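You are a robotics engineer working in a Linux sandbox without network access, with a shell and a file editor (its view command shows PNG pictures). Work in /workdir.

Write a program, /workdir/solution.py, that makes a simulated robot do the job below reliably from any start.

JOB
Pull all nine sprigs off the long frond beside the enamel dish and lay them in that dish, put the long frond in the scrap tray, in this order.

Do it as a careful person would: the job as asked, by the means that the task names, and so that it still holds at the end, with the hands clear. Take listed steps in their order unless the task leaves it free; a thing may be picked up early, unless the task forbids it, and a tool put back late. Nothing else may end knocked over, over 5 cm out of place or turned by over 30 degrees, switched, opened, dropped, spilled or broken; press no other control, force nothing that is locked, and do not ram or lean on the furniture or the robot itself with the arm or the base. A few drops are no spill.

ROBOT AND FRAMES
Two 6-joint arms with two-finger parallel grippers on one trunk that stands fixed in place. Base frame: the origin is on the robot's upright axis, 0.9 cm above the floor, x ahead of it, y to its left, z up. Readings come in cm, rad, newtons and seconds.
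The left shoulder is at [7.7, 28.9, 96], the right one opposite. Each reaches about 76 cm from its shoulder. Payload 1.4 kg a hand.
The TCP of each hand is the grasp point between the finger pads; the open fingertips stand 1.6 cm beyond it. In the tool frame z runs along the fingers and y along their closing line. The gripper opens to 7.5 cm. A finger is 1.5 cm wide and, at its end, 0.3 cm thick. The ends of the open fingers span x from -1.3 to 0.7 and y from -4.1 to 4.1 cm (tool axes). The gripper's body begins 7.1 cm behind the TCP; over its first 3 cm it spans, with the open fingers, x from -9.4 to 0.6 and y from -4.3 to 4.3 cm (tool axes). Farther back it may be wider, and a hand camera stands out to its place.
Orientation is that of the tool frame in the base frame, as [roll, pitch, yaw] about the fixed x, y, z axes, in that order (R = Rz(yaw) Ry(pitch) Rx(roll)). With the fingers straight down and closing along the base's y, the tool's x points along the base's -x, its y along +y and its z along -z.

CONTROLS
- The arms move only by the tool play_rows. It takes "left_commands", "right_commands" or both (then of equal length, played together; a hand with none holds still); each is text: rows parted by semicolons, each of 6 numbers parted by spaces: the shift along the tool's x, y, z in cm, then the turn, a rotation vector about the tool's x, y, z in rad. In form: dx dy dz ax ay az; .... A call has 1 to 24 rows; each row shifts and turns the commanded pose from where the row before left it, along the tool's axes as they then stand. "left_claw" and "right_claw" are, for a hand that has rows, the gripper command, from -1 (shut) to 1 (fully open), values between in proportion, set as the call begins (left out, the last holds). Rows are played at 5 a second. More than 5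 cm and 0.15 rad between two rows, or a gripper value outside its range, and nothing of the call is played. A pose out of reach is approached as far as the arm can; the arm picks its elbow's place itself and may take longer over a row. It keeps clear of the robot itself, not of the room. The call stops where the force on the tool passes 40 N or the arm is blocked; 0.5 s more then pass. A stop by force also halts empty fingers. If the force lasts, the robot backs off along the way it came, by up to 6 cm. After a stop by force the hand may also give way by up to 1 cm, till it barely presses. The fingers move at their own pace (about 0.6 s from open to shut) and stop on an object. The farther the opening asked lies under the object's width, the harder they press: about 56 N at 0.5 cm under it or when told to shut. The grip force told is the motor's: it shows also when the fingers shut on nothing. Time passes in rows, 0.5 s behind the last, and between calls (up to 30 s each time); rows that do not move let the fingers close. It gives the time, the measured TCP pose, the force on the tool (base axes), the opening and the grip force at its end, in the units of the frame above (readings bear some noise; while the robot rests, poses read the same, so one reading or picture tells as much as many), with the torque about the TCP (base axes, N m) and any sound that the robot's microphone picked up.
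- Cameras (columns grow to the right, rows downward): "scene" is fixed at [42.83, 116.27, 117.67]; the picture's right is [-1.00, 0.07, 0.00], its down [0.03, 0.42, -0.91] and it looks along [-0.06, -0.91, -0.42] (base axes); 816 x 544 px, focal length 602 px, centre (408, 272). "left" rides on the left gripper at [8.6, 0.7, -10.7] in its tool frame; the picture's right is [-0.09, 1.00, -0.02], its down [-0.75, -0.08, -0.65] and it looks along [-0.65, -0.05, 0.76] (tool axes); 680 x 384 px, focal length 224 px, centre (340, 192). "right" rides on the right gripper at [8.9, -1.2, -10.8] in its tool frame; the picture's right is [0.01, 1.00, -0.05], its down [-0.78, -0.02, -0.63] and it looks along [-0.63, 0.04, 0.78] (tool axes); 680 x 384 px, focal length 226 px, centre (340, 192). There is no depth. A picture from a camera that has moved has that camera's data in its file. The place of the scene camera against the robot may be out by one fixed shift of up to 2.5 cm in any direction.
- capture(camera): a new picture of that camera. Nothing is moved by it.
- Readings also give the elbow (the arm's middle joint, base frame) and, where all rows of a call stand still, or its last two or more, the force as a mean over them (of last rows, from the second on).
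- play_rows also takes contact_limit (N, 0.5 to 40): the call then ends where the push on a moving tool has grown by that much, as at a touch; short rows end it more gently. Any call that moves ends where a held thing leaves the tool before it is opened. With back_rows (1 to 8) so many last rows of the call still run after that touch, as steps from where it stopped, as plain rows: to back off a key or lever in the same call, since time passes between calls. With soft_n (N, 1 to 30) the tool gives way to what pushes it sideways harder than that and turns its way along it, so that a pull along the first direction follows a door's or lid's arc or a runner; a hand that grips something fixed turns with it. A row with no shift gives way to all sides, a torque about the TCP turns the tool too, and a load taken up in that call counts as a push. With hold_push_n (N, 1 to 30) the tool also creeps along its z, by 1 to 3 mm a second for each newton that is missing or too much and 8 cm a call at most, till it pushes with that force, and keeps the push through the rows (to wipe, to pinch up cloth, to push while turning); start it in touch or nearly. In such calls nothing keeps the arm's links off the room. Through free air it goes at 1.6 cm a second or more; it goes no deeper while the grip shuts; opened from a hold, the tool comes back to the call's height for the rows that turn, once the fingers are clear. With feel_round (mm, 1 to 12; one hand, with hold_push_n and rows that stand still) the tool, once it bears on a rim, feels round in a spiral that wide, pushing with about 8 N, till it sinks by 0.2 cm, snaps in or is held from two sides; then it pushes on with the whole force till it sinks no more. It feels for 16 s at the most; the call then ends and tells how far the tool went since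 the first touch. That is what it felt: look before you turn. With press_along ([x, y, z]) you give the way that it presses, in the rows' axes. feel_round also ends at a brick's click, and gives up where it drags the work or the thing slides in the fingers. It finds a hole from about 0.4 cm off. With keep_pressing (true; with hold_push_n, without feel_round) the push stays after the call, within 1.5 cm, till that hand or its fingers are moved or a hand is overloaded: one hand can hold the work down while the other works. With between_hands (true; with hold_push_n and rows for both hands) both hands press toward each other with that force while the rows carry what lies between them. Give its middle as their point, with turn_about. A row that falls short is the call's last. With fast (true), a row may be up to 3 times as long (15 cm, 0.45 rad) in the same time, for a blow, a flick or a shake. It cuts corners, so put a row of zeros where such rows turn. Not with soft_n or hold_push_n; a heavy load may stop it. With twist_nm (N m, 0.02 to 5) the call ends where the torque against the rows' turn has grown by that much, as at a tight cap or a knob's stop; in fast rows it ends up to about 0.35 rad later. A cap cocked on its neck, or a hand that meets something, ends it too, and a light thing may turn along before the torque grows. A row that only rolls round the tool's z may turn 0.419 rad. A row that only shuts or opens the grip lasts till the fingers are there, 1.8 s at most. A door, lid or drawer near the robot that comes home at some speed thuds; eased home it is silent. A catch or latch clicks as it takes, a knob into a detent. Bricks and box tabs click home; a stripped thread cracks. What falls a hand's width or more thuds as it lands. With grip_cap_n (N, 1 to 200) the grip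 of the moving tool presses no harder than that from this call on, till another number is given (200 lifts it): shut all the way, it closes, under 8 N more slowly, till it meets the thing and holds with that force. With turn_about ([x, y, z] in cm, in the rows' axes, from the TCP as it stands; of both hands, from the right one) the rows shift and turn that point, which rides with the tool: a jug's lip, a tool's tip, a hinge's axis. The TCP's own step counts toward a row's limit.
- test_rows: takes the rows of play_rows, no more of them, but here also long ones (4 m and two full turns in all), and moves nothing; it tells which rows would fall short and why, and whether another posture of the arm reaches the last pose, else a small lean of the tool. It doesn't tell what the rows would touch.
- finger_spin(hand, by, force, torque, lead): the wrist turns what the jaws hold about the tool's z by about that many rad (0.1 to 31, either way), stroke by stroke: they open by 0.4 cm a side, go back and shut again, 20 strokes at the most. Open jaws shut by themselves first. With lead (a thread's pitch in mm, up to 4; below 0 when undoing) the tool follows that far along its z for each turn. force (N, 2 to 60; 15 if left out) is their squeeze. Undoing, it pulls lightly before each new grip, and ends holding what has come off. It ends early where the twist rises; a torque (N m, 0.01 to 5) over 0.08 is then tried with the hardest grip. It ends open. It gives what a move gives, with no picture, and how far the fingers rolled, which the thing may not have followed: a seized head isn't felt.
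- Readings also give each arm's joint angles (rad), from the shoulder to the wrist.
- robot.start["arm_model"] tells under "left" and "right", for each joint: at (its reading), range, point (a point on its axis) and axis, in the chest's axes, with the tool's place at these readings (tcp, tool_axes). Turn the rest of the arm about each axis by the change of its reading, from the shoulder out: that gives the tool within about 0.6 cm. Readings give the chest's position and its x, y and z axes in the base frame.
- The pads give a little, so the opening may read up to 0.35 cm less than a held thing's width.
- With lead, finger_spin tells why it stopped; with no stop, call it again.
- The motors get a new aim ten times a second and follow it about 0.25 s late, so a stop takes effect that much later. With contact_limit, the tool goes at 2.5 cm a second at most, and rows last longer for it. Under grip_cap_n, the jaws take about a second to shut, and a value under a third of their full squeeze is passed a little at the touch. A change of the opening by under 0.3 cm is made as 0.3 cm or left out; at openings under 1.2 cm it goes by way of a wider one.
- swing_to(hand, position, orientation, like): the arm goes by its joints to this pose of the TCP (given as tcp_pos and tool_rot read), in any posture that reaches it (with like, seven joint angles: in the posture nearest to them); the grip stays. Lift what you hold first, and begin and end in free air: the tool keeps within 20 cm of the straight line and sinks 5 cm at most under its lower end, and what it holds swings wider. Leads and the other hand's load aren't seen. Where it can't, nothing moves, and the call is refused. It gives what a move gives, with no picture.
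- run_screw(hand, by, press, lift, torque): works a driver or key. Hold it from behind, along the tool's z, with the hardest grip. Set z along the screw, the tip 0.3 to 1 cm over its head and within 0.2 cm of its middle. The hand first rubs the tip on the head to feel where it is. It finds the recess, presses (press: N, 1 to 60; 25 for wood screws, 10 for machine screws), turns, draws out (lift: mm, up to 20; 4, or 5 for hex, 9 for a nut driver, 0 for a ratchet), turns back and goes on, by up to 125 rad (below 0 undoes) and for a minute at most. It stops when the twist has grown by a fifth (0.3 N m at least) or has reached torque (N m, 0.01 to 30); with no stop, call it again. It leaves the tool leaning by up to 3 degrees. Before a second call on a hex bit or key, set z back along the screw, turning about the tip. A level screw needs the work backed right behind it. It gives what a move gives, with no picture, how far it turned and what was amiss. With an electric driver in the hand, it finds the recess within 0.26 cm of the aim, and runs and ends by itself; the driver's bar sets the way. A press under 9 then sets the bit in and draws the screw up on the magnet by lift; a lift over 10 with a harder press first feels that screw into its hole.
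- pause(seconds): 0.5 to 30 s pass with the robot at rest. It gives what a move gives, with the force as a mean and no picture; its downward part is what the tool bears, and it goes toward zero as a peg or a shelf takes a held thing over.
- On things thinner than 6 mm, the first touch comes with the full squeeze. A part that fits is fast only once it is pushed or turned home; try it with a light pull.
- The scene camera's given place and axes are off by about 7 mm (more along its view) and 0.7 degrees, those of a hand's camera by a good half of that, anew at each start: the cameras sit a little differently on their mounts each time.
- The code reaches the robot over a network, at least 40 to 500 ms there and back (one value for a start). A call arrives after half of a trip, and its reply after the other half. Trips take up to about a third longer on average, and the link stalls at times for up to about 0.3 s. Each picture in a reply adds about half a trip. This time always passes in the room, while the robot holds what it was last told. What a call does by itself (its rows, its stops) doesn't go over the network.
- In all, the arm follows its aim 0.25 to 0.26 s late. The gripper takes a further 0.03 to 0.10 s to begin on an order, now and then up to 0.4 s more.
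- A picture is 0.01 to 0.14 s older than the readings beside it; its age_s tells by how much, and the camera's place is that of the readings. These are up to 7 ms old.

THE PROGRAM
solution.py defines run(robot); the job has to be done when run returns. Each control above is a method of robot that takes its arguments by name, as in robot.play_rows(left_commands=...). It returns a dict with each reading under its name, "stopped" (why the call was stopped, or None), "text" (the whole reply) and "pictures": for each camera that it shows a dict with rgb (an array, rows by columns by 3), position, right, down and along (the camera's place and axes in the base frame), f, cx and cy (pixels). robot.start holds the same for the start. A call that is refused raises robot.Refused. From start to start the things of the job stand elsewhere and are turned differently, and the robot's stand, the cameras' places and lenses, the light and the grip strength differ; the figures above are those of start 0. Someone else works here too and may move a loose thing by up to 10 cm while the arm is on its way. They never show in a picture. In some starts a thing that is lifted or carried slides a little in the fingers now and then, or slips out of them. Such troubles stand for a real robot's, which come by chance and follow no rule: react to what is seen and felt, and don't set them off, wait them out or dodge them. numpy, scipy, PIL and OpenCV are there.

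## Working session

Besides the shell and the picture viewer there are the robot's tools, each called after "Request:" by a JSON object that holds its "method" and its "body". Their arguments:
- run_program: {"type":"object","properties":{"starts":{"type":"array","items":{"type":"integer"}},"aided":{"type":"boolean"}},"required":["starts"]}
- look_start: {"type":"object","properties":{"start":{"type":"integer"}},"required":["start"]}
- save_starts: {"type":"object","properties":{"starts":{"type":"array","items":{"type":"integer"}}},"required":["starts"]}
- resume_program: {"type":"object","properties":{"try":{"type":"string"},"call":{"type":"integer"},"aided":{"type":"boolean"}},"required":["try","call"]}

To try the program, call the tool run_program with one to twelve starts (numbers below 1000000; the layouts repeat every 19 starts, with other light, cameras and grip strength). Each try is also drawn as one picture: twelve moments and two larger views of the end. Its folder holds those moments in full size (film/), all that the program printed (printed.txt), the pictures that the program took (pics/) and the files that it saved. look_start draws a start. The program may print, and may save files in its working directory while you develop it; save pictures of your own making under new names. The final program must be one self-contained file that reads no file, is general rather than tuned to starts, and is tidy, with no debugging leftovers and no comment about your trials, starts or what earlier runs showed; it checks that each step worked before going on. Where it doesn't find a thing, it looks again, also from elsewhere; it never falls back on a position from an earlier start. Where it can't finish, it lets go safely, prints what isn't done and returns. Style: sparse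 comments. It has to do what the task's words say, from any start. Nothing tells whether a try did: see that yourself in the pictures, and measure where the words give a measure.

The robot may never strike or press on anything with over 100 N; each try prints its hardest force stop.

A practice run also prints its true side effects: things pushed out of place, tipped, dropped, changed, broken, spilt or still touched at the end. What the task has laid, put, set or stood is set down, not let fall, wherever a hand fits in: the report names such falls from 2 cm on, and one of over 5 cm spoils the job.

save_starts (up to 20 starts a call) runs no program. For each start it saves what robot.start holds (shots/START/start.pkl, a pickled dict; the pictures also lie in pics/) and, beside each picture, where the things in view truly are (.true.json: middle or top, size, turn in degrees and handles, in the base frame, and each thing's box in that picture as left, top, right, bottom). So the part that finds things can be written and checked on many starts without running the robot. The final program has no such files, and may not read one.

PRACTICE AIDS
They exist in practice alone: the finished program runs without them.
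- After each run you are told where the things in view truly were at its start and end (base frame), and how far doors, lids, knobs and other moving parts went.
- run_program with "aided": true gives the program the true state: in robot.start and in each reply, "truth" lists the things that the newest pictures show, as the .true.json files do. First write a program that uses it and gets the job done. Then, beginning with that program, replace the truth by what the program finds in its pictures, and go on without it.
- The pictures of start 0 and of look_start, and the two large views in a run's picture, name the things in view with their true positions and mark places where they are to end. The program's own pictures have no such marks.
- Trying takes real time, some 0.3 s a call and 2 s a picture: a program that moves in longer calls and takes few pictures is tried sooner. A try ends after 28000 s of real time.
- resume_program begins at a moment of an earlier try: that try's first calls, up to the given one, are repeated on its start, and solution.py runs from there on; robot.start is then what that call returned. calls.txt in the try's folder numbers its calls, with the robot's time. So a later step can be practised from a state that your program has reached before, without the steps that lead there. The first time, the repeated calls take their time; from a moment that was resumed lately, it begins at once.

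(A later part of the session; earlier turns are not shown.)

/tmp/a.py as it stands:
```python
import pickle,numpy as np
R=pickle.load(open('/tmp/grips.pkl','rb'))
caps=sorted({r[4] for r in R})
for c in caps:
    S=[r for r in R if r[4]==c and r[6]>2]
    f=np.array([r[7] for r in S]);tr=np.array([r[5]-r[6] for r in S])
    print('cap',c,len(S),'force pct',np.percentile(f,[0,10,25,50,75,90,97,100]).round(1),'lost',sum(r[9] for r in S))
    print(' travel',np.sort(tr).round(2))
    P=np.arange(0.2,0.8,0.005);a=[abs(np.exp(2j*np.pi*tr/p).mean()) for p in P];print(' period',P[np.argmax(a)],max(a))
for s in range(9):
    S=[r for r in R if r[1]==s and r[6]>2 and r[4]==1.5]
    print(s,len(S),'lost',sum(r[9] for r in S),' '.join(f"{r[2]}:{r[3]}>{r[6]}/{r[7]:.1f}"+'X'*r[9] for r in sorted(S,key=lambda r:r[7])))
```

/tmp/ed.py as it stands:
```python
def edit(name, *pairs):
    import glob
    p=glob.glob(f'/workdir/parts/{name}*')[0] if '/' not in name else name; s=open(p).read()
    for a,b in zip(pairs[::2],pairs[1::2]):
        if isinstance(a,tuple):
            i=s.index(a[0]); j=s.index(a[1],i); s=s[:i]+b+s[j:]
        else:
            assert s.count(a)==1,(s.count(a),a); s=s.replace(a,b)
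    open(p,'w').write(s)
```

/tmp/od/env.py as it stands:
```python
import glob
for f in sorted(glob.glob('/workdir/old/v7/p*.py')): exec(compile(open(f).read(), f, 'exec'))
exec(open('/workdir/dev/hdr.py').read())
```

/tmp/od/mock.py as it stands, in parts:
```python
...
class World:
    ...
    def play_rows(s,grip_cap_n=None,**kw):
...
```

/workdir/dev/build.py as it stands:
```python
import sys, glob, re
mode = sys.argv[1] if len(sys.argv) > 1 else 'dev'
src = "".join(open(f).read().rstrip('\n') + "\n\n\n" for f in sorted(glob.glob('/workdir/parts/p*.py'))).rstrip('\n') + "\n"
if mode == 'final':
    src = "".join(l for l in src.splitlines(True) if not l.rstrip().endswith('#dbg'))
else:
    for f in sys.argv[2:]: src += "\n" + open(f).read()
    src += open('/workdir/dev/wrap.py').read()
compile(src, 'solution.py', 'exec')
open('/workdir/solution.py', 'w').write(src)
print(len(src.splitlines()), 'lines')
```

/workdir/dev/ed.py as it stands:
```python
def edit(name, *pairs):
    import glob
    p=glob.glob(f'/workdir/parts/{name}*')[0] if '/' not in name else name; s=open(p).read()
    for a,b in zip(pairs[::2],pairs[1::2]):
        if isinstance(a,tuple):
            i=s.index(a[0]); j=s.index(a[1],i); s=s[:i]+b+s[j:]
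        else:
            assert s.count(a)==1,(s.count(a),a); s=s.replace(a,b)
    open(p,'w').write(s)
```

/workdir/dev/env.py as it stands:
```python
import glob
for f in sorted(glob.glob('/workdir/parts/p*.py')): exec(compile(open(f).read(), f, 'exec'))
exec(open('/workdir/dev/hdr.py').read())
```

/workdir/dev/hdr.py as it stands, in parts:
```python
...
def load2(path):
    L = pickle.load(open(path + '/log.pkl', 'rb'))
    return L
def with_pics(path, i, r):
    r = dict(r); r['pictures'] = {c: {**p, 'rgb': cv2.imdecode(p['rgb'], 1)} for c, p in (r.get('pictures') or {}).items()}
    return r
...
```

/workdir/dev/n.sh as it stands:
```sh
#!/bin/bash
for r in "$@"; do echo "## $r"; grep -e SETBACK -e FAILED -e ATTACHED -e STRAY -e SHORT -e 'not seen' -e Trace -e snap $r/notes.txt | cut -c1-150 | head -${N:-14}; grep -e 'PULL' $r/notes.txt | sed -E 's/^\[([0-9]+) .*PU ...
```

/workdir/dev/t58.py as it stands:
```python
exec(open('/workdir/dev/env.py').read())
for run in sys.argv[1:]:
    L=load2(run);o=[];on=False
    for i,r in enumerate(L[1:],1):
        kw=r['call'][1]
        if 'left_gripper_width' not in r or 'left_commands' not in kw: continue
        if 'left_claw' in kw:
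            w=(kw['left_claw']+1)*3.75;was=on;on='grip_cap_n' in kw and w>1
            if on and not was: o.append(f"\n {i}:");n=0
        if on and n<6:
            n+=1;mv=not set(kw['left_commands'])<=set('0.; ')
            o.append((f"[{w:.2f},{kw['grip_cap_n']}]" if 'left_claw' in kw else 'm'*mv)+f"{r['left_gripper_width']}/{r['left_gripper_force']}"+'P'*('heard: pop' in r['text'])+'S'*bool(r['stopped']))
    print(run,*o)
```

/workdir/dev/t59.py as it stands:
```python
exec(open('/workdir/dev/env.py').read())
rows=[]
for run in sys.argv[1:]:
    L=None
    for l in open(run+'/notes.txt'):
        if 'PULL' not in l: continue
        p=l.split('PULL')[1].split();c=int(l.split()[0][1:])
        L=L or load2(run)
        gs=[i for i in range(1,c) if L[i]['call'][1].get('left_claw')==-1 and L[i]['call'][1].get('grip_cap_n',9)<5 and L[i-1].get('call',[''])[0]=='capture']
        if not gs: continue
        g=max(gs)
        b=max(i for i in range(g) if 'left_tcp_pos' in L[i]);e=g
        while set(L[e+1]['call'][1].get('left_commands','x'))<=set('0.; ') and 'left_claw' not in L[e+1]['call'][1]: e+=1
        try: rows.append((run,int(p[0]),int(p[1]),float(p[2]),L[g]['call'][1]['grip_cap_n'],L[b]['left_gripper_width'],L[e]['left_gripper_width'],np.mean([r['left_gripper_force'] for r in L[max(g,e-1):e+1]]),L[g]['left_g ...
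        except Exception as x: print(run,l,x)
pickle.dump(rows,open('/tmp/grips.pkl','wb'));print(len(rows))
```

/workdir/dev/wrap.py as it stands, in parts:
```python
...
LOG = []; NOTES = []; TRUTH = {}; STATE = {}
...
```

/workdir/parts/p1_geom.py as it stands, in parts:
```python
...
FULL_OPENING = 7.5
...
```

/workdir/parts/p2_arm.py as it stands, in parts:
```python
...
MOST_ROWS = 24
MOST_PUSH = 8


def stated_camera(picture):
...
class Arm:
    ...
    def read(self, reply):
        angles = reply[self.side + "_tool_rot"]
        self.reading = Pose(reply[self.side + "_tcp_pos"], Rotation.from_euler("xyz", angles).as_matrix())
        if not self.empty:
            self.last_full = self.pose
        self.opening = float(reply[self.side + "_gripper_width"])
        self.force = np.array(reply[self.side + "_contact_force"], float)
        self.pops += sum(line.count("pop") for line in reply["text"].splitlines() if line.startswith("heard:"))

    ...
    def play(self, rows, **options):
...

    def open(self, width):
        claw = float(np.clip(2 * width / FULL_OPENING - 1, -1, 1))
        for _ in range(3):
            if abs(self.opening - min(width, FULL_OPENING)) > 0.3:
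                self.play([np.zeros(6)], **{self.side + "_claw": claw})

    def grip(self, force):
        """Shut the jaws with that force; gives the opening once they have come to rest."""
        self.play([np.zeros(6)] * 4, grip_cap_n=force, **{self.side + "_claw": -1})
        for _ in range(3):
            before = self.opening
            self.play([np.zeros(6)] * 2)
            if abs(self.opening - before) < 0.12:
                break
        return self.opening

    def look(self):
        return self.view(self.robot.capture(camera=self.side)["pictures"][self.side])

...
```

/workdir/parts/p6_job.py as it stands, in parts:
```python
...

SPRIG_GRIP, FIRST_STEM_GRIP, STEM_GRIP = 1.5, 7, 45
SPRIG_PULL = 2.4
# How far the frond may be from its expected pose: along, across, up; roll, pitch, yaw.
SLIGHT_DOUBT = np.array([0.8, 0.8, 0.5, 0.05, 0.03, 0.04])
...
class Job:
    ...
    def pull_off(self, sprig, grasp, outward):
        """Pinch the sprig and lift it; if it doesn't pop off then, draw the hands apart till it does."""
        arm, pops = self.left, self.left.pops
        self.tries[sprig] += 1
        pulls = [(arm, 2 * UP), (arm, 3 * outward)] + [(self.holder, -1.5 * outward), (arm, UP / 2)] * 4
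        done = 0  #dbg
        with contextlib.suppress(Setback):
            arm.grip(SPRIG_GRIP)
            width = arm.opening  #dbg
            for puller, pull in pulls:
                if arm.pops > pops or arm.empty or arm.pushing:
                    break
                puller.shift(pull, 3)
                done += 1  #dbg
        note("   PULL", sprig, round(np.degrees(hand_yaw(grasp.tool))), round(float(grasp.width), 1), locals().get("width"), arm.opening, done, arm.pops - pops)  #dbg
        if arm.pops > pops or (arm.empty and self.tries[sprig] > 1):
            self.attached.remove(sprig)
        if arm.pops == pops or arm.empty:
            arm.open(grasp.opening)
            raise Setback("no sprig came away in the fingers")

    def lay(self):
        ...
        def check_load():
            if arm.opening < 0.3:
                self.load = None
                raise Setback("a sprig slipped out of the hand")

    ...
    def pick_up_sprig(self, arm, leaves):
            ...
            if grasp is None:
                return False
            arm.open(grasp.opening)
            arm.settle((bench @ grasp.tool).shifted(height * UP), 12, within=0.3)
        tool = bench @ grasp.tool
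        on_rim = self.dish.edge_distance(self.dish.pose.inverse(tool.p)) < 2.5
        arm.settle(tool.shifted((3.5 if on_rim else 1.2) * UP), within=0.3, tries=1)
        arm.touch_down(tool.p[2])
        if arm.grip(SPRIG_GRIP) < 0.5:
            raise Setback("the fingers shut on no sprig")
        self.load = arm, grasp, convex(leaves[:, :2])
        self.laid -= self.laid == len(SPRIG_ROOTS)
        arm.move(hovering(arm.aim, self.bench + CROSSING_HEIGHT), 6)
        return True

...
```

Request:
{"method": "run_program", "body": {"starts": [134,140,141,142,143,149], "aided": true}}

```text
start 134: the program ran to its end; ended at 639 s after 432 calls; force stops 0; side effects: none; picture: runs/044_start134/film.png
truly, at the start (base frame, cm): enamel dish middle [40.4, 6.1, 77.5], turned 92.0 degrees; leafy sprig middle [43.1, -41.1, 76.9], turned 76.0 degrees; leafy sprig middle [34.3, -39.5, 76.9], turned 76.0 degrees; leafy sprig middle [44.4, -33.7, 76.9], turned 76.0 degrees; leafy sprig middle [36.3, -32.0, 76.9], turned 76.0 degrees; leafy sprig middle [45.9, -26.1, 76.9], turned 76.0 degrees; leafy sprig middle [39.1, -24.2, 76.9], turned 76.0 degrees; leafy sprig middle [47.3, -19.6, 76.9], turned 76.0 degrees; leafy sprig middle [41.2, -17.5, 76.9], turned 76.0 degrees; leafy sprig middle [45.1, -13.2, 76.9], turned 76.0 degrees; long frond middle [40.5, -33.0, 76.3], turned 76.0 degrees; scrap tray top [36.3, 45.1, 76.4], turned 86.0 degrees
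truly, at the end (base frame, cm): enamel dish middle [40.3, 5.9, 77.5], turned 92.0 degrees; leafy sprig middle [43.5, -1.7, 77.3], turned -137.0 degrees; leafy sprig middle [35.7, 1.9, 77.3], turned 63.0 degrees; leafy sprig middle [43.1, 3.9, 77.3], turned -108.0 degrees; leafy sprig middle [39.5, 6.7, 77.5], turned 125.0 degrees; leafy sprig middle [44.4, 10.2, 77.3], turned 63.0 degrees; leafy sprig middle [35.0, 10.7, 77.3], turned 74.0 degrees; leafy sprig middle [40.5, 13.8, 77.5], turned 143.0 degrees; leafy sprig middle [44.6, 16.3, 77.3], turned 8.0 degrees; leafy sprig middle [35.9, 15.6, 77.3], turned 146.0 degrees; long frond middle [35.7, 45.0, 76.7], turned -94.0 degrees; scrap tray top [36.0, 45.3, 76.4], turned 86.0 degrees; scrap tray middle [36.0, 45.3, 77.7], turned 86.0 degrees; moringa sprig middle [56.1, 54.3, 77.3], turned 91.0 degrees; moringa sprig middle [57.0, 56.4, 78.4], turned 91.0 degrees; moringa sprig middle [61.0, 52.0, 78.8], turned 91.0 degrees

start 140: the program ran to its end; ended at 719 s after 416 calls; force stops 0; side effects: none; picture: runs/044_start140/film.png
truly, at the start (base frame, cm): enamel dish middle [45.2, 17.3, 77.1], turned 102.0 degrees; leafy sprig middle [51.1, -30.1, 76.5], turned 99.0 degrees; leafy sprig middle [42.4, -32.0, 76.5], turned 99.0 degrees; leafy sprig middle [49.4, -22.8, 76.5], turned 99.0 degrees; leafy sprig middle [41.3, -24.4, 76.5], turned 99.0 degrees; leafy sprig middle [47.9, -15.2, 76.5], turned 99.0 degrees; leafy sprig middle [40.8, -16.1, 76.5], turned 99.0 degrees; leafy sprig middle [46.7, -8.6, 76.5], turned 99.0 degrees; leafy sprig middle [40.2, -9.1, 76.5], turned 99.0 degrees; leafy sprig middle [42.2, -3.7, 76.5], turned 99.0 degrees; long frond middle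 [45.6, -23.6, 75.9], turned 99.0 degrees; scrap tray top [40.7, 60.4, 76.0], turned 90.0 degrees
truly, at the end (base frame, cm): enamel dish middle [45.2, 17.3, 77.1], turned 102.0 degrees; leafy sprig middle [48.3, 8.8, 77.2], turned 72.0 degrees; leafy sprig middle [41.6, 11.4, 76.9], turned 85.0 degrees; leafy sprig middle [49.7, 14.8, 76.9], turned 163.0 degrees; leafy sprig middle [42.8, 17.0, 76.9], turned 120.0 degrees; leafy sprig middle [47.9, 22.5, 77.1], turned 78.0 degrees; leafy sprig middle [40.1, 21.7, 76.9], turned 116.0 degrees; leafy sprig middle [44.2, 26.2, 76.9], turned 176.0 degrees; leafy sprig middle [48.5, 28.0, 76.9], turned 14.0 degrees; leafy sprig middle [38.4, 25.7, 76.9], turned 146.0 degrees; long frond middle [41.7, 60.3, 76.3], turned -90.0 degrees; scrap tray top [40.3, 60.7, 76.0], turned 90.0 degrees; scrap tray middle [40.3, 60.7, 77.4], turned 90.0 degrees; moringa sprig middle [63.7, 66.5, 76.9], turned 90.0 degrees; moringa sprig middle [64.7, 68.6, 78.0], turned 90.0 degrees; moringa sprig middle [67.0, 71.2, 78.7], turned 90.0 degrees

start 141: the program ran to its end; ended at 235 s after 161 calls; force stops 0; side effects: none; picture: runs/044_start141/film.png
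truly, at the start (base frame, cm): enamel dish middle [45.7, 20.7, 76.4], turned 96.0 degrees; leafy sprig middle [57.8, -27.8, 75.8], turned 103.0 degrees; leafy sprig middle [49.2, -30.3, 75.8], turned 103.0 degrees; leafy sprig middle [55.6, -20.6, 75.8], turned 103.0 degrees; leafy sprig middle [47.6, -22.8, 75.8], turned 103.0 degrees; leafy sprig middle [53.5, -13.1, 75.8], turned 103.0 degrees; leafy sprig middle [46.6, -14.5, 75.8], turned 103.0 degrees; leafy sprig middle [51.9, -6.7, 75.8], turned 103.0 degrees; leafy sprig middle [45.5, -7.6, 75.8], turned 103.0 degrees; leafy sprig middle [47.1, -2.0, 75.8], turned 103.0 degrees; long frond middle [51.8, -21.7, 75.2], turned 103.0 degrees; scrap tray top [41.8, 57.6, 75.3], turned 81.0 degrees
truly, at the end (base frame, cm): enamel dish middle [45.7, 20.7, 76.4], turned 96.0 degrees; leafy sprig middle [57.8, -27.8, 75.8], turned 103.0 degrees; leafy sprig middle [49.2, -30.3, 75.8], turned 103.0 degrees; leafy sprig middle [55.6, -20.6, 75.8], turned 103.0 degrees; leafy sprig middle [47.6, -22.8, 75.8], turned 103.0 degrees; leafy sprig middle [53.5, -13.1, 75.8], turned 103.0 degrees; leafy sprig middle [46.6, -14.5, 75.8], turned 103.0 degrees; leafy sprig middle [51.9, -6.7, 75.8], turned 103.0 degrees; leafy sprig middle [45.5, -7.6, 75.8], turned 103.0 degrees; leafy sprig middle [47.1, -2.0, 75.8], turned 103.0 degrees; long frond middle [51.8, -21.7, 75.2], turned 103.0 degrees; scrap tray top [41.8, 57.6, 75.3], turned 81.0 degrees; scrap tray middle [41.8, 57.6, 76.7], turned 81.0 degrees; moringa sprig middle [61.4, 66.8, 76.3], turned 94.0 degrees; moringa sprig middle [62.3, 68.9, 77.4], turned 94.0 degrees; moringa sprig middle [66.5, 64.7, 77.7], turned 94.0 degrees
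Not done: not all sprigs are in the dish, and the frond isn't in the scrap tray (the right fingertips weren't made out).

start 142: the program ran to its end; ended at 549 s after 398 calls; force stops 0; side effects: long sprig broken; picture: runs/044_start142/film.png
truly, at the start (base frame, cm): enamel dish middle [41.5, 17.0, 75.7], turned 85.0 degrees; leafy sprig middle [52.2, -29.8, 75.1], turned 96.0 degrees; leafy sprig middle [43.4, -31.1, 75.1], turned 96.0 degrees; leafy sprig middle [51.0, -22.3, 75.1], turned 96.0 degrees; leafy sprig middle [42.8, -23.4, 75.1], turned 96.0 degrees; leafy sprig middle [49.9, -14.6, 75.1], turned 96.0 degrees; leafy sprig middle [42.8, -15.1, 75.1], turned 96.0 degrees; leafy sprig middle [49.1, -8.0, 75.1], turned 96.0 degrees; leafy sprig middle [42.6, -8.1, 75.1], turned 96.0 degrees; leafy sprig middle [44.9, -2.8, 75.1], turned 96.0 degrees; long frond middle [47.1, -22.9, 74.5], turned 96.0 degrees; scrap tray top [42.2, 53.1, 74.6], turned 108.0 degrees; steel bowl middle [71.9, 27.6, 80.8], turned 97.0 degrees; scrap tray middle [42.2, 53.1, 76.0], turned 108.0 degrees
truly, at the end (base frame, cm): enamel dish middle [41.5, 17.0, 75.7], turned 85.0 degrees; leafy sprig middle [44.7, 6.9, 75.5], turned -155.0 degrees; leafy sprig middle [35.8, 10.1, 75.5], turned 56.0 degrees; leafy sprig middle [44.5, 12.7, 75.5], turned 76.0 degrees; leafy sprig middle [37.4, 15.2, 75.5], turned 85.0 degrees; leafy sprig middle [43.7, 19.2, 75.5], turned 96.0 degrees; leafy sprig middle [37.0, 21.4, 75.5], turned 66.0 degrees; leafy sprig middle [42.5, 23.5, 75.5], turned 59.0 degrees; leafy sprig middle [46.2, 27.6, 75.5], turned -11.0 degrees; leafy sprig middle [37.7, 27.0, 75.5], turned 142.0 degrees; long frond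 middle [43.4, 53.7, 74.9], turned -71.0 degrees; scrap tray top [42.1, 53.1, 74.6], turned 108.0 degrees; scrap tray middle [42.1, 53.1, 76.0], turned 108.0 degrees; moringa sprig middle [62.3, 63.0, 75.5], turned 88.0 degrees; moringa sprig middle [67.1, 60.4, 77.0], turned 88.0 degrees; moringa sprig middle [67.2, 68.4, 79.0], turned 88.0 degrees

start 143: the program ran to its end; ended at 712 s after 459 calls; force stops 0; side effects: none; picture: runs/044_start143/film.png
truly, at the start (base frame, cm): enamel dish middle [41.2, 12.8, 77.0], turned 95.0 degrees; leafy sprig middle [42.0, -35.4, 76.4], turned 86.0 degrees; leafy sprig middle [33.0, -35.2, 76.4], turned 86.0 degrees; leafy sprig middle [42.0, -27.8, 76.4], turned 86.0 degrees; leafy sprig middle [33.7, -27.5, 76.4], turned 86.0 degrees; leafy sprig middle [42.2, -20.0, 76.4], turned 86.0 degrees; leafy sprig middle [35.1, -19.3, 76.4], turned 86.0 degrees; leafy sprig middle [42.5, -13.4, 76.4], turned 86.0 degrees; leafy sprig middle [36.1, -12.4, 76.4], turned 86.0 degrees; leafy sprig middle [39.2, -7.5, 76.4], turned 86.0 degrees; long frond middle [38.1, -27.7, 75.8], turned 86.0 degrees; scrap tray top [36.0, 49.0, 75.9], turned 95.0 degrees; steel bowl middle [68.7, 22.3, 82.0], turned 92.0 degrees; scrap tray middle [36.0, 49.0, 77.2], turned 95.0 degrees
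truly, at the end (base frame, cm): enamel dish middle [41.2, 12.8, 77.0], turned 95.0 degrees; leafy sprig middle [45.0, 3.7, 76.8], turned 106.0 degrees; leafy sprig middle [38.1, 4.6, 76.8], turned 87.0 degrees; leafy sprig middle [44.3, 8.7, 76.8], turned 66.0 degrees; leafy sprig middle [37.9, 10.8, 76.9], turned -15.0 degrees; leafy sprig middle [43.9, 15.2, 76.8], turned 85.0 degrees; leafy sprig middle [35.9, 16.6, 77.0], turned 79.0 degrees; leafy sprig middle [41.5, 20.4, 76.8], turned 150.0 degrees; leafy sprig middle [36.1, 22.3, 76.8], turned 11.0 degrees; leafy sprig middle [45.1, 24.1, 76.8], turned 153.0 degrees; long frond middle [36.1, 37.2, 79.3], turned -142.0 degrees; scrap tray top [36.0, 49.0, 75.9], turned 95.0 degrees; scrap tray middle [36.0, 49.0, 77.2], turned 95.0 degrees; moringa sprig middle [56.1, 59.6, 76.8], turned 92.0 degrees; moringa sprig middle [57.0, 61.8, 77.9], turned 92.0 degrees; moringa sprig middle [61.0, 57.4, 78.3], turned 92.0 degrees
Not done: the frond isn't in the scrap tray (the scrap tray wasn't where it was expected).

start 149: the program ran to its end; ended at 650 s after 391 calls; force stops 0; side effects: none; picture: runs/044_start149/film.png
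truly, at the start (base frame, cm): enamel dish middle [42.7, 22.9, 75.5], turned 84.0 degrees; leafy sprig middle [49.9, -26.5, 74.9], turned 91.0 degrees; leafy sprig middle [41.0, -27.1, 74.9], turned 91.0 degrees; leafy sprig middle [49.3, -18.9, 74.9], turned 91.0 degrees; leafy sprig middle [41.1, -19.4, 74.9], turned 91.0 degrees; leafy sprig middle [48.8, -11.2, 74.9], turned 91.0 degrees; leafy sprig middle [41.7, -11.1, 74.9], turned 91.0 degrees; leafy sprig middle [48.6, -4.6, 74.9], turned 91.0 degrees; leafy sprig middle [42.1, -4.1, 74.9], turned 91.0 degrees; leafy sprig middle [44.8, 1.0, 74.9], turned 91.0 degrees; long frond middle [45.4, -19.2, 74.3], turned 91.0 degrees; scrap tray top [36.5, 60.6, 74.4], turned 109.0 degrees
truly, at the end (base frame, cm): enamel dish middle [42.3, 22.9, 75.5], turned 83.0 degrees; leafy sprig middle [39.0, 14.1, 75.3], turned -127.0 degrees; leafy sprig middle [46.4, 17.2, 75.3], turned 23.0 degrees; leafy sprig middle [34.4, 18.0, 75.3], turned -68.0 degrees; leafy sprig middle [43.0, 23.2, 75.5], turned 34.0 degrees; leafy sprig middle [48.1, 25.0, 75.3], turned -3.0 degrees; leafy sprig middle [37.3, 25.8, 75.3], turned 63.0 degrees; leafy sprig middle [42.8, 29.4, 75.3], turned 126.0 degrees; leafy sprig middle [47.4, 31.0, 75.3], turned 34.0 degrees; leafy sprig middle [39.0, 33.1, 75.3], turned 133.0 degrees; long frond middle [37.6, 61.0, 74.7], turned -70.0 degrees; scrap tray top [36.7, 60.9, 74.4], turned 108.0 degrees; scrap tray middle [36.7, 60.9, 75.8], turned 108.0 degrees; moringa sprig middle [56.5, 71.0, 75.3], turned 96.0 degrees; moringa sprig middle [61.6, 69.1, 76.8], turned 96.0 degrees; moringa sprig middle [57.2, 79.4, 75.3], turned 96.0 degrees
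```

```bash
cd /workdir && N=10 bash dev/n.sh runs/044*; grep FORCE runs/044*/notes.txt | head -20; python3 dev/t59.py runs/044*; python3 /tmp/a.py | grep -v -e travel -e '^ [0-9]'
```

```text
## runs/044_start134
[262 391s] SETBACK the frond isn't where it was expected
[316 464s] SETBACK the frond isn't where it was expected
76:s8 175 4.6 4.24 3.76 2 1;104:s7 -115 4.8 4.32 4.32 2 1;132:s6 -70 4.5 3.72 3.72 1 1;160:s5 -110 4.5 3.8 3.8 1 1;187:s4 -75 5.2 4.8 4.36 1 1;217:s3 -110 4.7 4.32 4.32 1 1;249:s2 109 5.0 4.8 4.44 1 1;341:s1 -109 5.0 4.16 4.16 1 1;374:s0 105 5.0 4.48 4.48 1 1;
[432 639s] cpu 62.97
## runs/044_start140
[180 308s]      SHORT left [-1.27 -0.92 -0.27] 0.73
[181 310s]      SHORT right [1.29 0.85 0.33] 0.59
[182 311s]      SHORT left [-1.37 -1.16 -0.43] 0.72
[183 312s]      SHORT right [1.64 1.22 0.49] 0.62
[184 313s]      SHORT left [-1.67 -1.74 -0.66] 0.71
[185 315s]      SHORT right [1.93 1.35 0.62] 0.65
[186 316s]      SHORT left [-2.1  -2.44 -0.73] 0.69
[363 630s]      SHORT left [ 0.27 -0.41  1.6 ] 0.41
[364 631s]      SHORT left [ 0.56 -0.9   2.62] 0.48
[365 632s]      SHORT left [ 0.82 -1.33  3.02] 0.53
72:s8 175 4.7 4.05 4.05 2 1;99:s7 -115 4.9 4.21 4.21 1 1;125:s6 -70 4.6 4.21 4.21 1 1;152:s5 -110 4.6 3.94 3.94 1 1;187:s4 -70 5.2 4.35 4.32 9 1;212:s3 -110 4.9 4.51 4.16 1 1;239:s2 -69 5.1 4.81 4.37 1 1;311:s1 -105 5.1 4.67 4.24 1 1;340:s0 -74 5.1 4.46 4.35 1 1;
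[416 718s] cpu 60.0
## runs/044_start141
[35 49s] SETBACK the right fingertips weren't made out
[60 86s] SETBACK the right fingertips weren't made out
[85 122s] SETBACK the right fingertips weren't made out
[110 159s] SETBACK the right fingertips weren't made out
[135 196s] SETBACK the right fingertips weren't made out
[160 233s] SETBACK the right fingertips weren't made out
[160 233s] FAILED the right fingertips weren't made out

[161 235s] cpu 30.94
## runs/044_start142
[181 243s]      SHORT left [-1.02 -0.97 -0.18] 0.75
76:s8 165 4.5 3.94 3.94 2 1;102:s7 -115 4.8 4.35 4.35 1 1;128:s6 -70 4.5 3.77 3.77 1 1;154:s5 -110 4.5 4.01 4.01 1 1;182:s4 -70 5.1 4.05 4.08 3 1;207:s3 -115 4.6 4.39 3.91 1 1;238:s2 -64 4.9 4.35 4.35 1 1;309:s1 -109 4.9 4.39 4.39 1 1;344:s0 114 4.8 3.74 3.71 1 1;
[398 549s] cpu 58.84
## runs/044_start143
[228 354s]      SHORT left [ 0.96 -1.    0.63] 0.27
[229 355s]      SHORT left [ 1.07 -1.07  0.69] 0.27
[230 356s]      SHORT left [ 1.1  -1.05  0.75] 0.27
[232 358s]      SHORT left [ 1.33 -1.06  1.16] 0.28
[233 359s]      SHORT left [ 1.53 -1.06  1.48] 0.29
[234 360s]      SHORT left [ 1.71 -1.05  1.68] 0.29
[236 362s]      SHORT left [ 2.17 -0.9   2.07] 0.3
[237 364s] SETBACK the left hand met something
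[349 542s]      SHORT left [-0.28 -1.28  1.06] 0.45
[410 633s]    vessel not seen Tray (np.int64(26), np.int64(51), np.float64(0.26))
76:s8 175 4.7 4.06 4.06 1 1;99:s7 -115 4.9 4.52 4.06 1 1;125:s6 -70 4.6 4.03 4.03 1 1;150:s5 -110 4.6 4.22 3.83 1 1;175:s4 -70 5.2 4.29 4.26 1 1;202:s3 -110 4.9 4.49 4.49 1 1;259:s2 -74 5.3 4.69 4.69 1 1;327:s1 -109 5.1 4.39 4.39 1 1;368:s0 -59 5.0 3.8 3.8 1 1;
[459 712s] cpu 66.6
## runs/044_start149
[339 561s]      SHORT n: row 3 (row 3: joint 6 at its end (1 is at the shoulder); short by 0.5 cm and 0.0 rad)
75:s8 175 4.5 3.99 3.97 1 1;106:s7 -115 4.9 4.35 4.35 2 1;131:s6 -70 4.5 4.05 4.05 1 1;158:s5 -110 4.5 4.12 4.12 1 1;183:s4 -70 5.2 4.29 4.29 1 1;212:s3 -110 4.8 3.78 3.76 1 1;240:s2 -69 5.1 4.33 4.33 1 1;314:s1 -108 5.0 4.08 4.08 1 1;338:s0 109 4.9 4.5 4.12 1 1;
[391 650s] cpu 63.18
runs/044_start134/notes.txt:[338 495s]      FORCE left 4.32 12.7
runs/044_start140/notes.txt:[212 361s]      FORCE left 4.16 6.8
runs/044_start140/notes.txt:[239 408s]      FORCE left 4.37 9.8
runs/044_start142/notes.txt:[178 239s]      FORCE left 4.11 7.2
runs/044_start142/notes.txt:[341 466s]      FORCE left 4.18 11.9
runs/044_start143/notes.txt:[365 559s]      FORCE left 4.03 8.8
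runs/044_start143/notes.txt:[366 561s]      FORCE left 3.76 18.7
runs/044_start143/notes.txt:[367 563s]      FORCE left 3.8 6.5
runs/044_start143/notes.txt:[369 566s]      FORCE left 3.8 6.5
runs/044_start143/notes.txt:[370 571s]      FORCE left 3.8 6.3
runs/044_start149/notes.txt:[210 340s]      FORCE left 3.72 14.2
runs/044_start149/notes.txt:[312 507s]      FORCE left 4.18 9.2
45
cap 1.5 45 force pct [ 0.7  1.1  1.4  2.   3.2  5.   9.  12.6] lost 0
 period 0.20500000000000002 0.22259309196332175
0 5 lost 0 109:4.9>4.5/1.4 105:5.0>4.48/1.7 -74:5.1>4.46/2.2 114:4.8>3.74/5.0 -59:5.0>3.8/12.6
1 5 lost 0 -105:5.1>4.67/1.0 -109:5.1>4.39/3.0 -109:4.9>4.39/3.4 -109:5.0>4.16/5.0 -108:5.0>4.08/7.5
2 5 lost 0 109:5.0>4.8/0.7 -69:5.1>4.81/1.1 -74:5.3>4.69/1.7 -64:4.9>4.35/2.5 -69:5.1>4.33/3.2
3 5 lost 0 -110:4.9>4.51/1.1 -110:4.9>4.49/1.1 -115:4.6>4.39/1.2 -110:4.7>4.32/1.4 -110:4.8>3.78/9.8
4 5 lost 0 -75:5.2>4.8/1.2 -70:5.2>4.29/2.7 -70:5.2>4.35/3.1 -70:5.2>4.29/3.8 -70:5.1>4.05/6.5
5 5 lost 0 -110:4.5>4.12/1.1 -110:4.6>4.22/1.2 -110:4.6>3.94/1.8 -110:4.5>4.01/2.0 -110:4.5>3.8/4.2
6 5 lost 0 -70:4.6>4.21/1.1 -70:4.6>4.03/1.8 -70:4.5>4.05/2.0 -70:4.5>3.77/3.7 -70:4.5>3.72/4.7
7 5 lost 0 -115:4.9>4.52/1.1 -115:4.8>4.35/1.4 -115:4.9>4.35/1.9 -115:4.8>4.32/2.1 -115:4.9>4.21/2.8
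8 5 lost 0 175:4.6>4.24/1.4 165:4.5>3.94/1.8 175:4.7>4.05/2.3 175:4.5>3.99/2.4 175:4.7>4.06/2.5
```

```bash
cd /workdir && grep -l "def pinch" old/*/p* ; grep -h -A22 "def pinch" $(grep -l "def pinch" old/*/p* | tail -1) | cut -c1-170; ls -d runs/02[3-9]* runs/03[2-7]* | tr '\n' ' '; python3 dev/t58.py runs/033_start125 runs/033_start132 runs/033_start116 | cut -c1-200 | head -50
```

```text
runs/023_start77 runs/023_start80 runs/023_start81 runs/023_start82 runs/023_start84 runs/023_start88 runs/024_start84 runs/025_start84 runs/026_start84 runs/027_start84 runs/028_start84 runs/029_start82 runs/032_start109 runs/033_start116 runs/033_start118 runs/033_start125 runs/033_start128 runs/033_start129 runs/033_start132 runs/034_start116 runs/035_start132 runs/036_start132 runs/037_start128 runs/033_start125 
 79: [3.77,6]3.8/3.5 m3.8/3.7 m3.8/3.4P m3.8/3.4 m3.8/3.5 m3.8/3.3 
 103: [4.24,6]4.14/0.4P [3.92,6]3.76/0.7 [3.60,6]3.76/0.3 [3.28,6]3.34/0.1 [2.96,6]2.96/0.2 [2.64,6]2.66/0.4 
 134: [3.95,6]3.76/3.1S m3.76/3.1 m3.76/3.7 m3.76/3.2 m3.76/3.2 m3.76/2.3
runs/033_start132 
 87: [4.02,6]3.96/1.9S [3.70,6]3.85/3.4 m3.85/3.2P m3.85/3.4 m3.85/3.7 m3.85/3.1 
 116: [4.15,6]4.18/3.2S m4.14/2.3PS m4.14/2.6 m4.14/2.2 m4.14/2.3 m4.14/2.2 
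 152: [4.01,6]3.77/3.5S m3.96/0.0P [3.69,6]3.66/0.1 [3.37,6]3.37/0.0 [3.05,6]2.96/0.2 [2.73,6]2.55/0.0 
 188: [4.00,6]4.03/2.4 [3.68,6]3.66/0.0S [3.36,6]3.15/6.6S m3.4/3.4P m3.4/2.9 m3.4/3.0 
 217: [4.68,6]4.44/2.0S [4.36,6]4.4/3.0 m4.4/2.4P m4.4/2.8 m4.4/2.5 m4.4/3.1 
 306: [4.06,6]4.07/3.5S m4.07/3.3 m4.11/3.5P m4.11/3.4 m4.11/3.2 m4.07/3.3 
 335: [4.50,6]4.44/4.1S m4.48/1.6P m4.48/2.0 m4.48/1.8 m4.48/1.4 m4.48/1.3 
 371: [4.46,6]4.44/2.4S [4.14,6]4.03/5.9S m4.0/5.3 m4.0/5.1P m4.0/4.9 m4.0/5.4 
 405: [4.33,6]4.37/1.3S [4.01,6]3.92/4.0S m3.92/3.0P m3.92/3.7 m3.89/2.7 m3.89/2.1
runs/033_start116 
 71: [4.02,6]3.84/2.9S m3.86/3.3P m3.86/3.0 m3.86/3.7 m3.86/3.2 m3.86/3.4 
 95: [4.24,6]4.23/2.6S m4.23/2.2P m4.23/2.0 m4.23/1.6 m4.23/2.0 m4.23/2.5 
 120: [3.97,6]3.77/4.3S m4.01/0.2P [3.65,6]3.71/0.1 [3.33,6]3.42/0.0 [3.01,6]3.01/0.0 [2.69,6]2.62/0.0 
 145: [3.95,6]3.91/3.7S m3.89/3.3P m3.89/3.5 m3.89/3.1 m3.89/3.0 m3.89/3.3 
 171: [4.70,6]4.67/0.3S [4.38,6]4.32/1.1S [4.06,6]4.1/2.0 [3.74,6]3.67/2.5S m3.74/1.2P [3.42,6]3.54/2.1 
 203: [4.50,6]4.27/3.2S m4.33/3.5P m4.62/0.1 [4.18,6]4.22/0.1 [3.86,6]3.93/0.0 [3.54,6]3.62/0.0 
 232: [4.44,6]4.28/4.5S m4.47/0.0P [4.12,6]4.06/0.0 [3.80,6]3.77/0.1 [3.48,6]3.47/0.0 [3.16,6]3.16/0.1 
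 321: [4.42,6]4.44/0.0S [4.10,6]4.06/3.3S m4.06/2.6P m4.06/3.5 m4.06/3.3 m4.06/3.2 
 353: [4.33,6]4.33/0.3S [4.01,6]4.01/3.2S m4.01/2.8P m4.01/3.4 m4.01/3.0 m4.01/2.7
```

```bash
cd /workdir && cat runs/040*/printed.txt | cut -c1-100; ls runs/044_start142; grep -rho "[a-z]* sprig [a-z ]*" runs/*/*.txt runs/*/*.json 2>/dev/null | sort | uniq -c | sort -rn | head; cat > dev/t61.py <<'E'
exec(open('/workdir/dev/env.py').read())
for run in sys.argv[1:]:
    L=load2(run);print(run)
    for l in open(run+'/notes.txt'):
        if 'PULL' not in l: continue
        p=l.split('PULL')[1].split();c=int(l.split()[0][1:])
        g=max(i for i in range(1,c) if L[i]['call'][1].get('grip_cap_n',9)<5)
        b=max(i for i in range(g) if 'left_tcp_pos' in L[i])
        if max(r['left_gripper_force'] for r in L[g:c+2])>4.5: print(' s'+p[0],p[2],L[b]['left_gripper_width'],*[f"{r['t']-L[g]['t']:.1f}:{r['left_gripper_width']}/{r['left_gripper_force']}" for r in L[g:c+2]])
E
python3 dev/t61.py runs/044_start1{34,40,42,43,49}
```

```text
4.51/2.4 4.51/2.2 step 4.1/5.5S shut 4.1/5.5 4.1/5.3
4.45/3.4 4.44/2.5
4.85/0.2 4.39/2.7 step 4.05/6.2S shut 4.01/4.8 4.01/4.8
4.73/1.2 4.73/0.4 step 4.39/0.1S shut 4.11/1.7 4.15/2.8
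4.56/0.4 4.56/0.5 step 4.18/0.0S shut 4.15/1.7 4.15/1.7
3.74/15.4 3.64/5.1
4.1/1.7 4.08/2.2 step 3.77/0.2S shut 3.67/2.6 3.67/2.4
3.66/3.1 3.66/2.4
3.98/0.5 3.98/0.8 step 3.62/3.5S shut 3.6/3.1 3.6/3.0
3.93/1.2 3.93/1.0 step 3.54/3.8S shut 3.54/3.2 3.54/3.6
3.79/1.2 3.79/1.5 step 3.42/4.5S shut 3.42/4.8 3.42/4.5
3.64/16.2 3.21/5.3
3.94/0.7 3.94/0.4 step 3.47/4.1S shut 3.45/3.1 3.45/3.9
3.88/1.4 3.88/1.6 step 3.54/0.0S shut 3.3/3.8 3.3/3.6
3.72/0.9 3.72/0.6 step 3.32/3.3S shut 3.32/3.2 3.32/3.5
3.72/0.5 3.72/1.0 step 3.4/0.0S shut 2.91/2.5 2.98/5.7
calls.txt
film
film.png
log.pkl
notes.txt
pics
printed.txt
sights.pkl
snaps.pkl
solution.py
     29 a sprig slipped out of the hand
     18 no sprig came away in the fingers
      8 loose sprig is out of reach
      7  sprig 
      4 loose sprig went out of sight
      3 a sprig outside the dish couldn
      1 next sprig is no longer on the frond
runs/044_start134
 s6 4.5 5.96 0.0:3.72/4.8 1.1:3.72/4.6 2.6:3.72/4.9 4.1:3.72/4.4
 s1 5.0 7.36 0.0:4.32/12.7 1.1:4.16/4.9 2.2:4.16/5.0 3.7:4.16/5.2 5.6:4.16/5.2
runs/044_start140
 s4 5.2 6.91 0.0:4.35/3.4 1.4:4.35/2.9 3.1:4.35/3.1 4.9:4.35/3.6 6.5:4.35/3.7 7.6:4.35/3.6 9.1:4.35/4.0 10.3:4.35/3.1 11.7:4.35/4.9 12.9:4.35/3.7 14.4:4.32/2.4 16.0:4.32/2.5
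 s3 4.9 7.51 0.0:4.51/1.0 1.3:4.51/1.2 3.5:4.16/6.8 5.2:4.1/4.4
 s2 5.1 7.48 0.0:4.81/1.0 1.3:4.81/1.1 3.5:4.37/9.8 5.6:4.27/4.1
runs/044_start142
 s4 5.1 6.9 0.0:4.11/7.2 1.0:4.05/5.8 2.3:4.05/5.2 4.4:4.08/5.9 5.6:4.08/4.9 6.8:4.08/4.9
 s3 4.6 6.49 0.0:4.39/1.1 0.9:4.39/1.3 2.9:3.91/0.3 4.3:3.71/5.7
 s0 4.8 7.11 0.0:4.18/11.9 1.5:3.71/4.8 2.5:3.74/5.3 3.8:3.71/5.0 5.4:3.71/5.1
runs/044_start143
 s5 4.6 6.3 0.0:4.22/1.3 1.1:4.22/1.2 3.1:3.83/4.7 4.6:3.8/3.3
 s0 5.0 6.5 0.0:4.03/8.8 1.8:3.76/18.7 3.4:3.8/6.5 5.0:3.8/5.5 6.7:3.8/6.5
runs/044_start149
 s3 4.8 7.2 0.0:3.72/14.2 1.1:3.78/5.3 2.8:3.76/5.0 4.3:3.76/4.8
 s1 5.0 6.92 0.0:4.18/9.2 1.1:4.08/5.9 2.7:4.08/5.4 4.5:4.08/5.8
```

```bash
cd /workdir && cat > dev/e19.py <<'E'
RESUME=('038_start138',231)
def run(robot):
    Z='0 0 0 0 0 0'
    def go(n=2,**k):
        t=LOG[-1].get('t',0);r=robot.play_rows(left_commands=';'.join([Z]*n),**k);return f"{r['left_gripper_width']}/{r['left_gripper_force']}"+'P'*('pop' in r['text'])+'S'*bool(r['stopped'])+f"({r['t']-t:.1f})"
    for w in np.linspace(7.3,6.2,8):
        print('C',go(2,grip_cap_n=1.5,left_claw=4.3/3.75-1),go(),go(),go());go(1,left_claw=w/3.75-1)
    for w in np.linspace(7.3,6.2,8):
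        print('B',go(1,left_claw=5.1/3.75-1),go(2,grip_cap_n=1.5,left_claw=-1),go(),go(),go());go(1,left_claw=w/3.75-1)
E
python3 dev/build.py dev dev/e19.py
```

```text
1916 lines
```

Request:
{"method": "resume_program", "body": {"try": "038_start138", "call": 231, "aided": true}}

```text
start 138: the program ran to its end; ended at 422 s after 88 calls; force stops 0; side effects: long frond is still touched; picture: runs/045_start138/film.png
truly, at the start (base frame, cm): enamel dish middle [49.0, 16.5, 77.3], turned 101.0 degrees; leafy sprig middle [47.9, -35.5, 76.7], turned 69.0 degrees; leafy sprig middle [39.4, -32.7, 76.7], turned 69.0 degrees; leafy sprig middle [50.1, -28.2, 76.7], turned 69.0 degrees; leafy sprig middle [42.3, -25.6, 76.7], turned 69.0 degrees; leafy sprig middle [52.5, -20.9, 76.7], turned 69.0 degrees; leafy sprig middle [46.0, -18.1, 76.7], turned 69.0 degrees; leafy sprig middle [54.8, -14.6, 76.7], turned 69.0 degrees; leafy sprig middle [49.0, -11.8, 76.7], turned 69.0 degrees; leafy sprig middle [53.4, -8.0, 76.7], turned 69.0 degrees; long frond middle [46.4, -27.0, 76.1], turned 69.0 degrees; scrap tray top [51.0, 59.1, 76.2], turned 87.0 degrees
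truly, at the end (base frame, cm): enamel dish middle [49.0, 16.5, 77.3], turned 101.0 degrees; leafy sprig middle [49.9, 0.0, 81.0], turned 92.0 degrees; leafy sprig middle [41.0, -0.8, 80.8], turned 92.0 degrees; leafy sprig middle [49.1, 7.5, 80.9], turned 92.0 degrees; leafy sprig middle [46.1, 14.9, 77.1], turned -19.0 degrees; leafy sprig middle [44.2, 20.0, 77.1], turned 31.0 degrees; leafy sprig middle [52.3, 21.3, 77.1], turned -10.0 degrees; leafy sprig middle [47.2, 26.1, 77.1], turned 163.0 degrees; leafy sprig middle [51.9, 27.1, 77.1], turned 4.0 degrees; leafy sprig middle [42.4, 25.3, 77.1], turned 152.0 degrees; long frond middle [45.2, 7.1, 80.2], turned 92.0 degrees; scrap tray top [51.0, 59.1, 76.2], turned 87.0 degrees; steel bowl middle [77.0, 29.2, 82.3], turned 102.0 degrees; large steel basin middle [87.4, -11.3, 83.2], turned 82.0 degrees
C 4.51/2.5(3.3) 4.51/2.1(0.9) 4.51/1.6(1.0) 4.51/1.8(1.0)
C 4.91/1.1(2.4) 4.56/2.3(0.9) 4.56/1.2(1.0) 4.56/1.8(0.9)
C 4.79/1.3(2.4) 4.35/3.4(1.4) 4.33/3.3(1.0) 4.33/3.1(0.9)
C 4.78/1.4(2.3) 4.33/3.2(1.5) 4.33/3.1(1.0) 4.33/2.8(0.9)
C 4.78/1.1(2.3) 4.78/0.5(1.0) 4.78/1.0(1.0) 4.78/0.7(0.9)
C 4.51/5.0(2.9) 4.44/2.0(1.0) 4.44/2.3(0.9) 4.44/2.5(1.0)
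C 4.78/1.4(1.9) 4.78/0.8(1.0) 4.78/0.8(0.9) 4.78/1.1(1.0)
C 4.79/0.9(1.9) 4.35/2.6(1.5) 4.35/2.9(0.9) 4.35/2.8(1.0)
B 4.98/0.9(1.2) 4.52/2.5(1.1) 4.52/2.2(1.0) 4.52/1.9(1.0) 4.52/2.0(0.9)
B 4.96/1.4(1.9) 4.17/4.4(1.9) 4.17/4.6(0.9) 4.17/4.3(1.0) 4.17/4.5(0.9)
B 5.07/0.2(1.7) 4.69/1.8(1.0) 4.69/1.6(1.0) 4.69/0.7(0.9) 4.67/1.2(1.0)
B 4.95/3.4(1.6) 4.45/2.1(1.5) 4.44/2.7(0.9) 4.44/2.1(1.0) 4.44/2.7(1.0)
B 5.05/0.2(1.6) 4.2/16.3(1.6) 4.0/4.6(1.5) 4.0/4.2(1.0) 4.0/5.0(0.9)
B 4.9/0.2(1.7) 4.61/1.6(1.0) 4.15/3.1(1.5) 4.15/3.1(1.0) 4.15/3.7(0.9)
B 5.07/0.1(1.3) 4.35/3.7(1.5) 4.32/2.1(1.0) 4.32/1.7(0.9) 4.32/1.8(1.0)
B 5.12/0.0(1.2) 4.28/3.1(1.7) 4.27/2.4(1.0) 4.27/2.1(0.9) 4.27/3.0(1.0)
```

```bash
cd /workdir && python3 - <<'E'
exec(open('/workdir/dev/ed.py').read())
edit('p2','''    def grip(self, force):
        """Shut the jaws with that force; gives the opening once they have come to rest."""
        self.play([np.zeros(6)] * 4, grip_cap_n=force, **{self.side + "_claw": -1})
''','''    def grip(self, force, narrowest=0.0):
        """Shut the jaws with that force; gives the opening once they have come to rest."""
        self.play([np.zeros(6)] * 4, grip_cap_n=force, **self.claw(narrowest))
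''',
'''    def open(self, width):
        claw = float(np.clip(2 * width / FULL_OPENING - 1, -1, 1))
''','''    def claw(self, width):
        return {self.side + "_claw": float(np.clip(2 * width / FULL_OPENING - 1, -1, 1))}

    def open(self, width):
''','**{self.side + "_claw": claw})','**self.claw(width))',
'''    def look(self):''','''    def holds_sprig(self):
        """Jaws that feel nothing shut further to find out."""
        if self.squeeze < 0.4 and not self.empty:
            self.grip(SPRIG_GRIP)
        return self.opening > 0.3

    def look(self):''',
'''        self.force = np.array(''','''        self.squeeze = float(reply[self.side + "_gripper_force"])
        self.force = np.array(''',
"MOST_PUSH = 8\n","MOST_PUSH = 8\nSPRIG_GRIP, FIRST_STEM_GRIP, STEM_GRIP = 1.5, 7, 45\n")
edit('p6',"SPRIG_GRIP, FIRST_STEM_GRIP, STEM_GRIP = 1.5, 7, 45\nSPRIG_PULL = 2.4\n","SPRIG_PULL, SPRIG_SQUASH = 2.4, 0.72\n",
'''            arm.grip(SPRIG_GRIP)
            width = arm.opening  #dbg
            for puller, pull in pulls:
''','''            arm.grip(SPRIG_GRIP, grasp.width - SPRIG_SQUASH)
            width = arm.opening  #dbg
            for puller, pull in pulls if arm.holds_sprig() else ():
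''',
'''        if arm.pops > pops or (arm.empty and self.tries[sprig] > 1):
            self.attached.remove(sprig)
        if arm.pops == pops or arm.empty:
''','''        if arm.pops > pops or (arm.empty and self.tries[sprig] > 1):
            self.attached.remove(sprig)
        if arm.pops == pops or arm.empty:
''',
"            if arm.opening < 0.3:\n","            if not arm.holds_sprig():\n",
'''        if arm.grip(SPRIG_GRIP) < 0.5:
''','''        arm.grip(SPRIG_GRIP, grasp.width - SPRIG_SQUASH)
        if not arm.holds_sprig():
''')
E
cat dev/hdr.py | cut -c1-200 | grep '^def '; cat > /tmp/b.py <<'E'
exec(open('/workdir/dev/env.py').read())
L=load2('runs/044_start141')
idx=[i for i in range(1,36) if L[i]['call'][0]=='capture' and L[i]['call'][1]['camera']=='right'][-10:]
ims=[np.asarray(with_pics('',i,L[i])['pictures']['right']['rgb'])[...,::-1] for i in idx]
a=np.vstack([np.hstack([ims[0],ims[5]]),np.hstack([ims[8],np.max(ims,0)])]);cv2.imwrite('/workdir/v/a.png',a)
E
python3 /tmp/b.py
```

```text
def note(*a): print(*[np.round(x, 2) if isinstance(x, (float, np.floating)) else x for x in a])
def load(path):
def things(r, name): return [x for x in r['truth'] if x['name'] == name]
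def true_frond(r):
def view_of(arm, r):
def u8(x, lo, hi):
def sheet(ims, cols, path='v/a.png', scale=1):
def load2(path):
def with_pics(path, i, r):
def load_sights(path):
def overlay(v, F, pose, sprigs, color=(0, 0, 255), k=2):
def job_at(run, call):
def view_at(job, L, call):
def truth_at(L, call, name):
```

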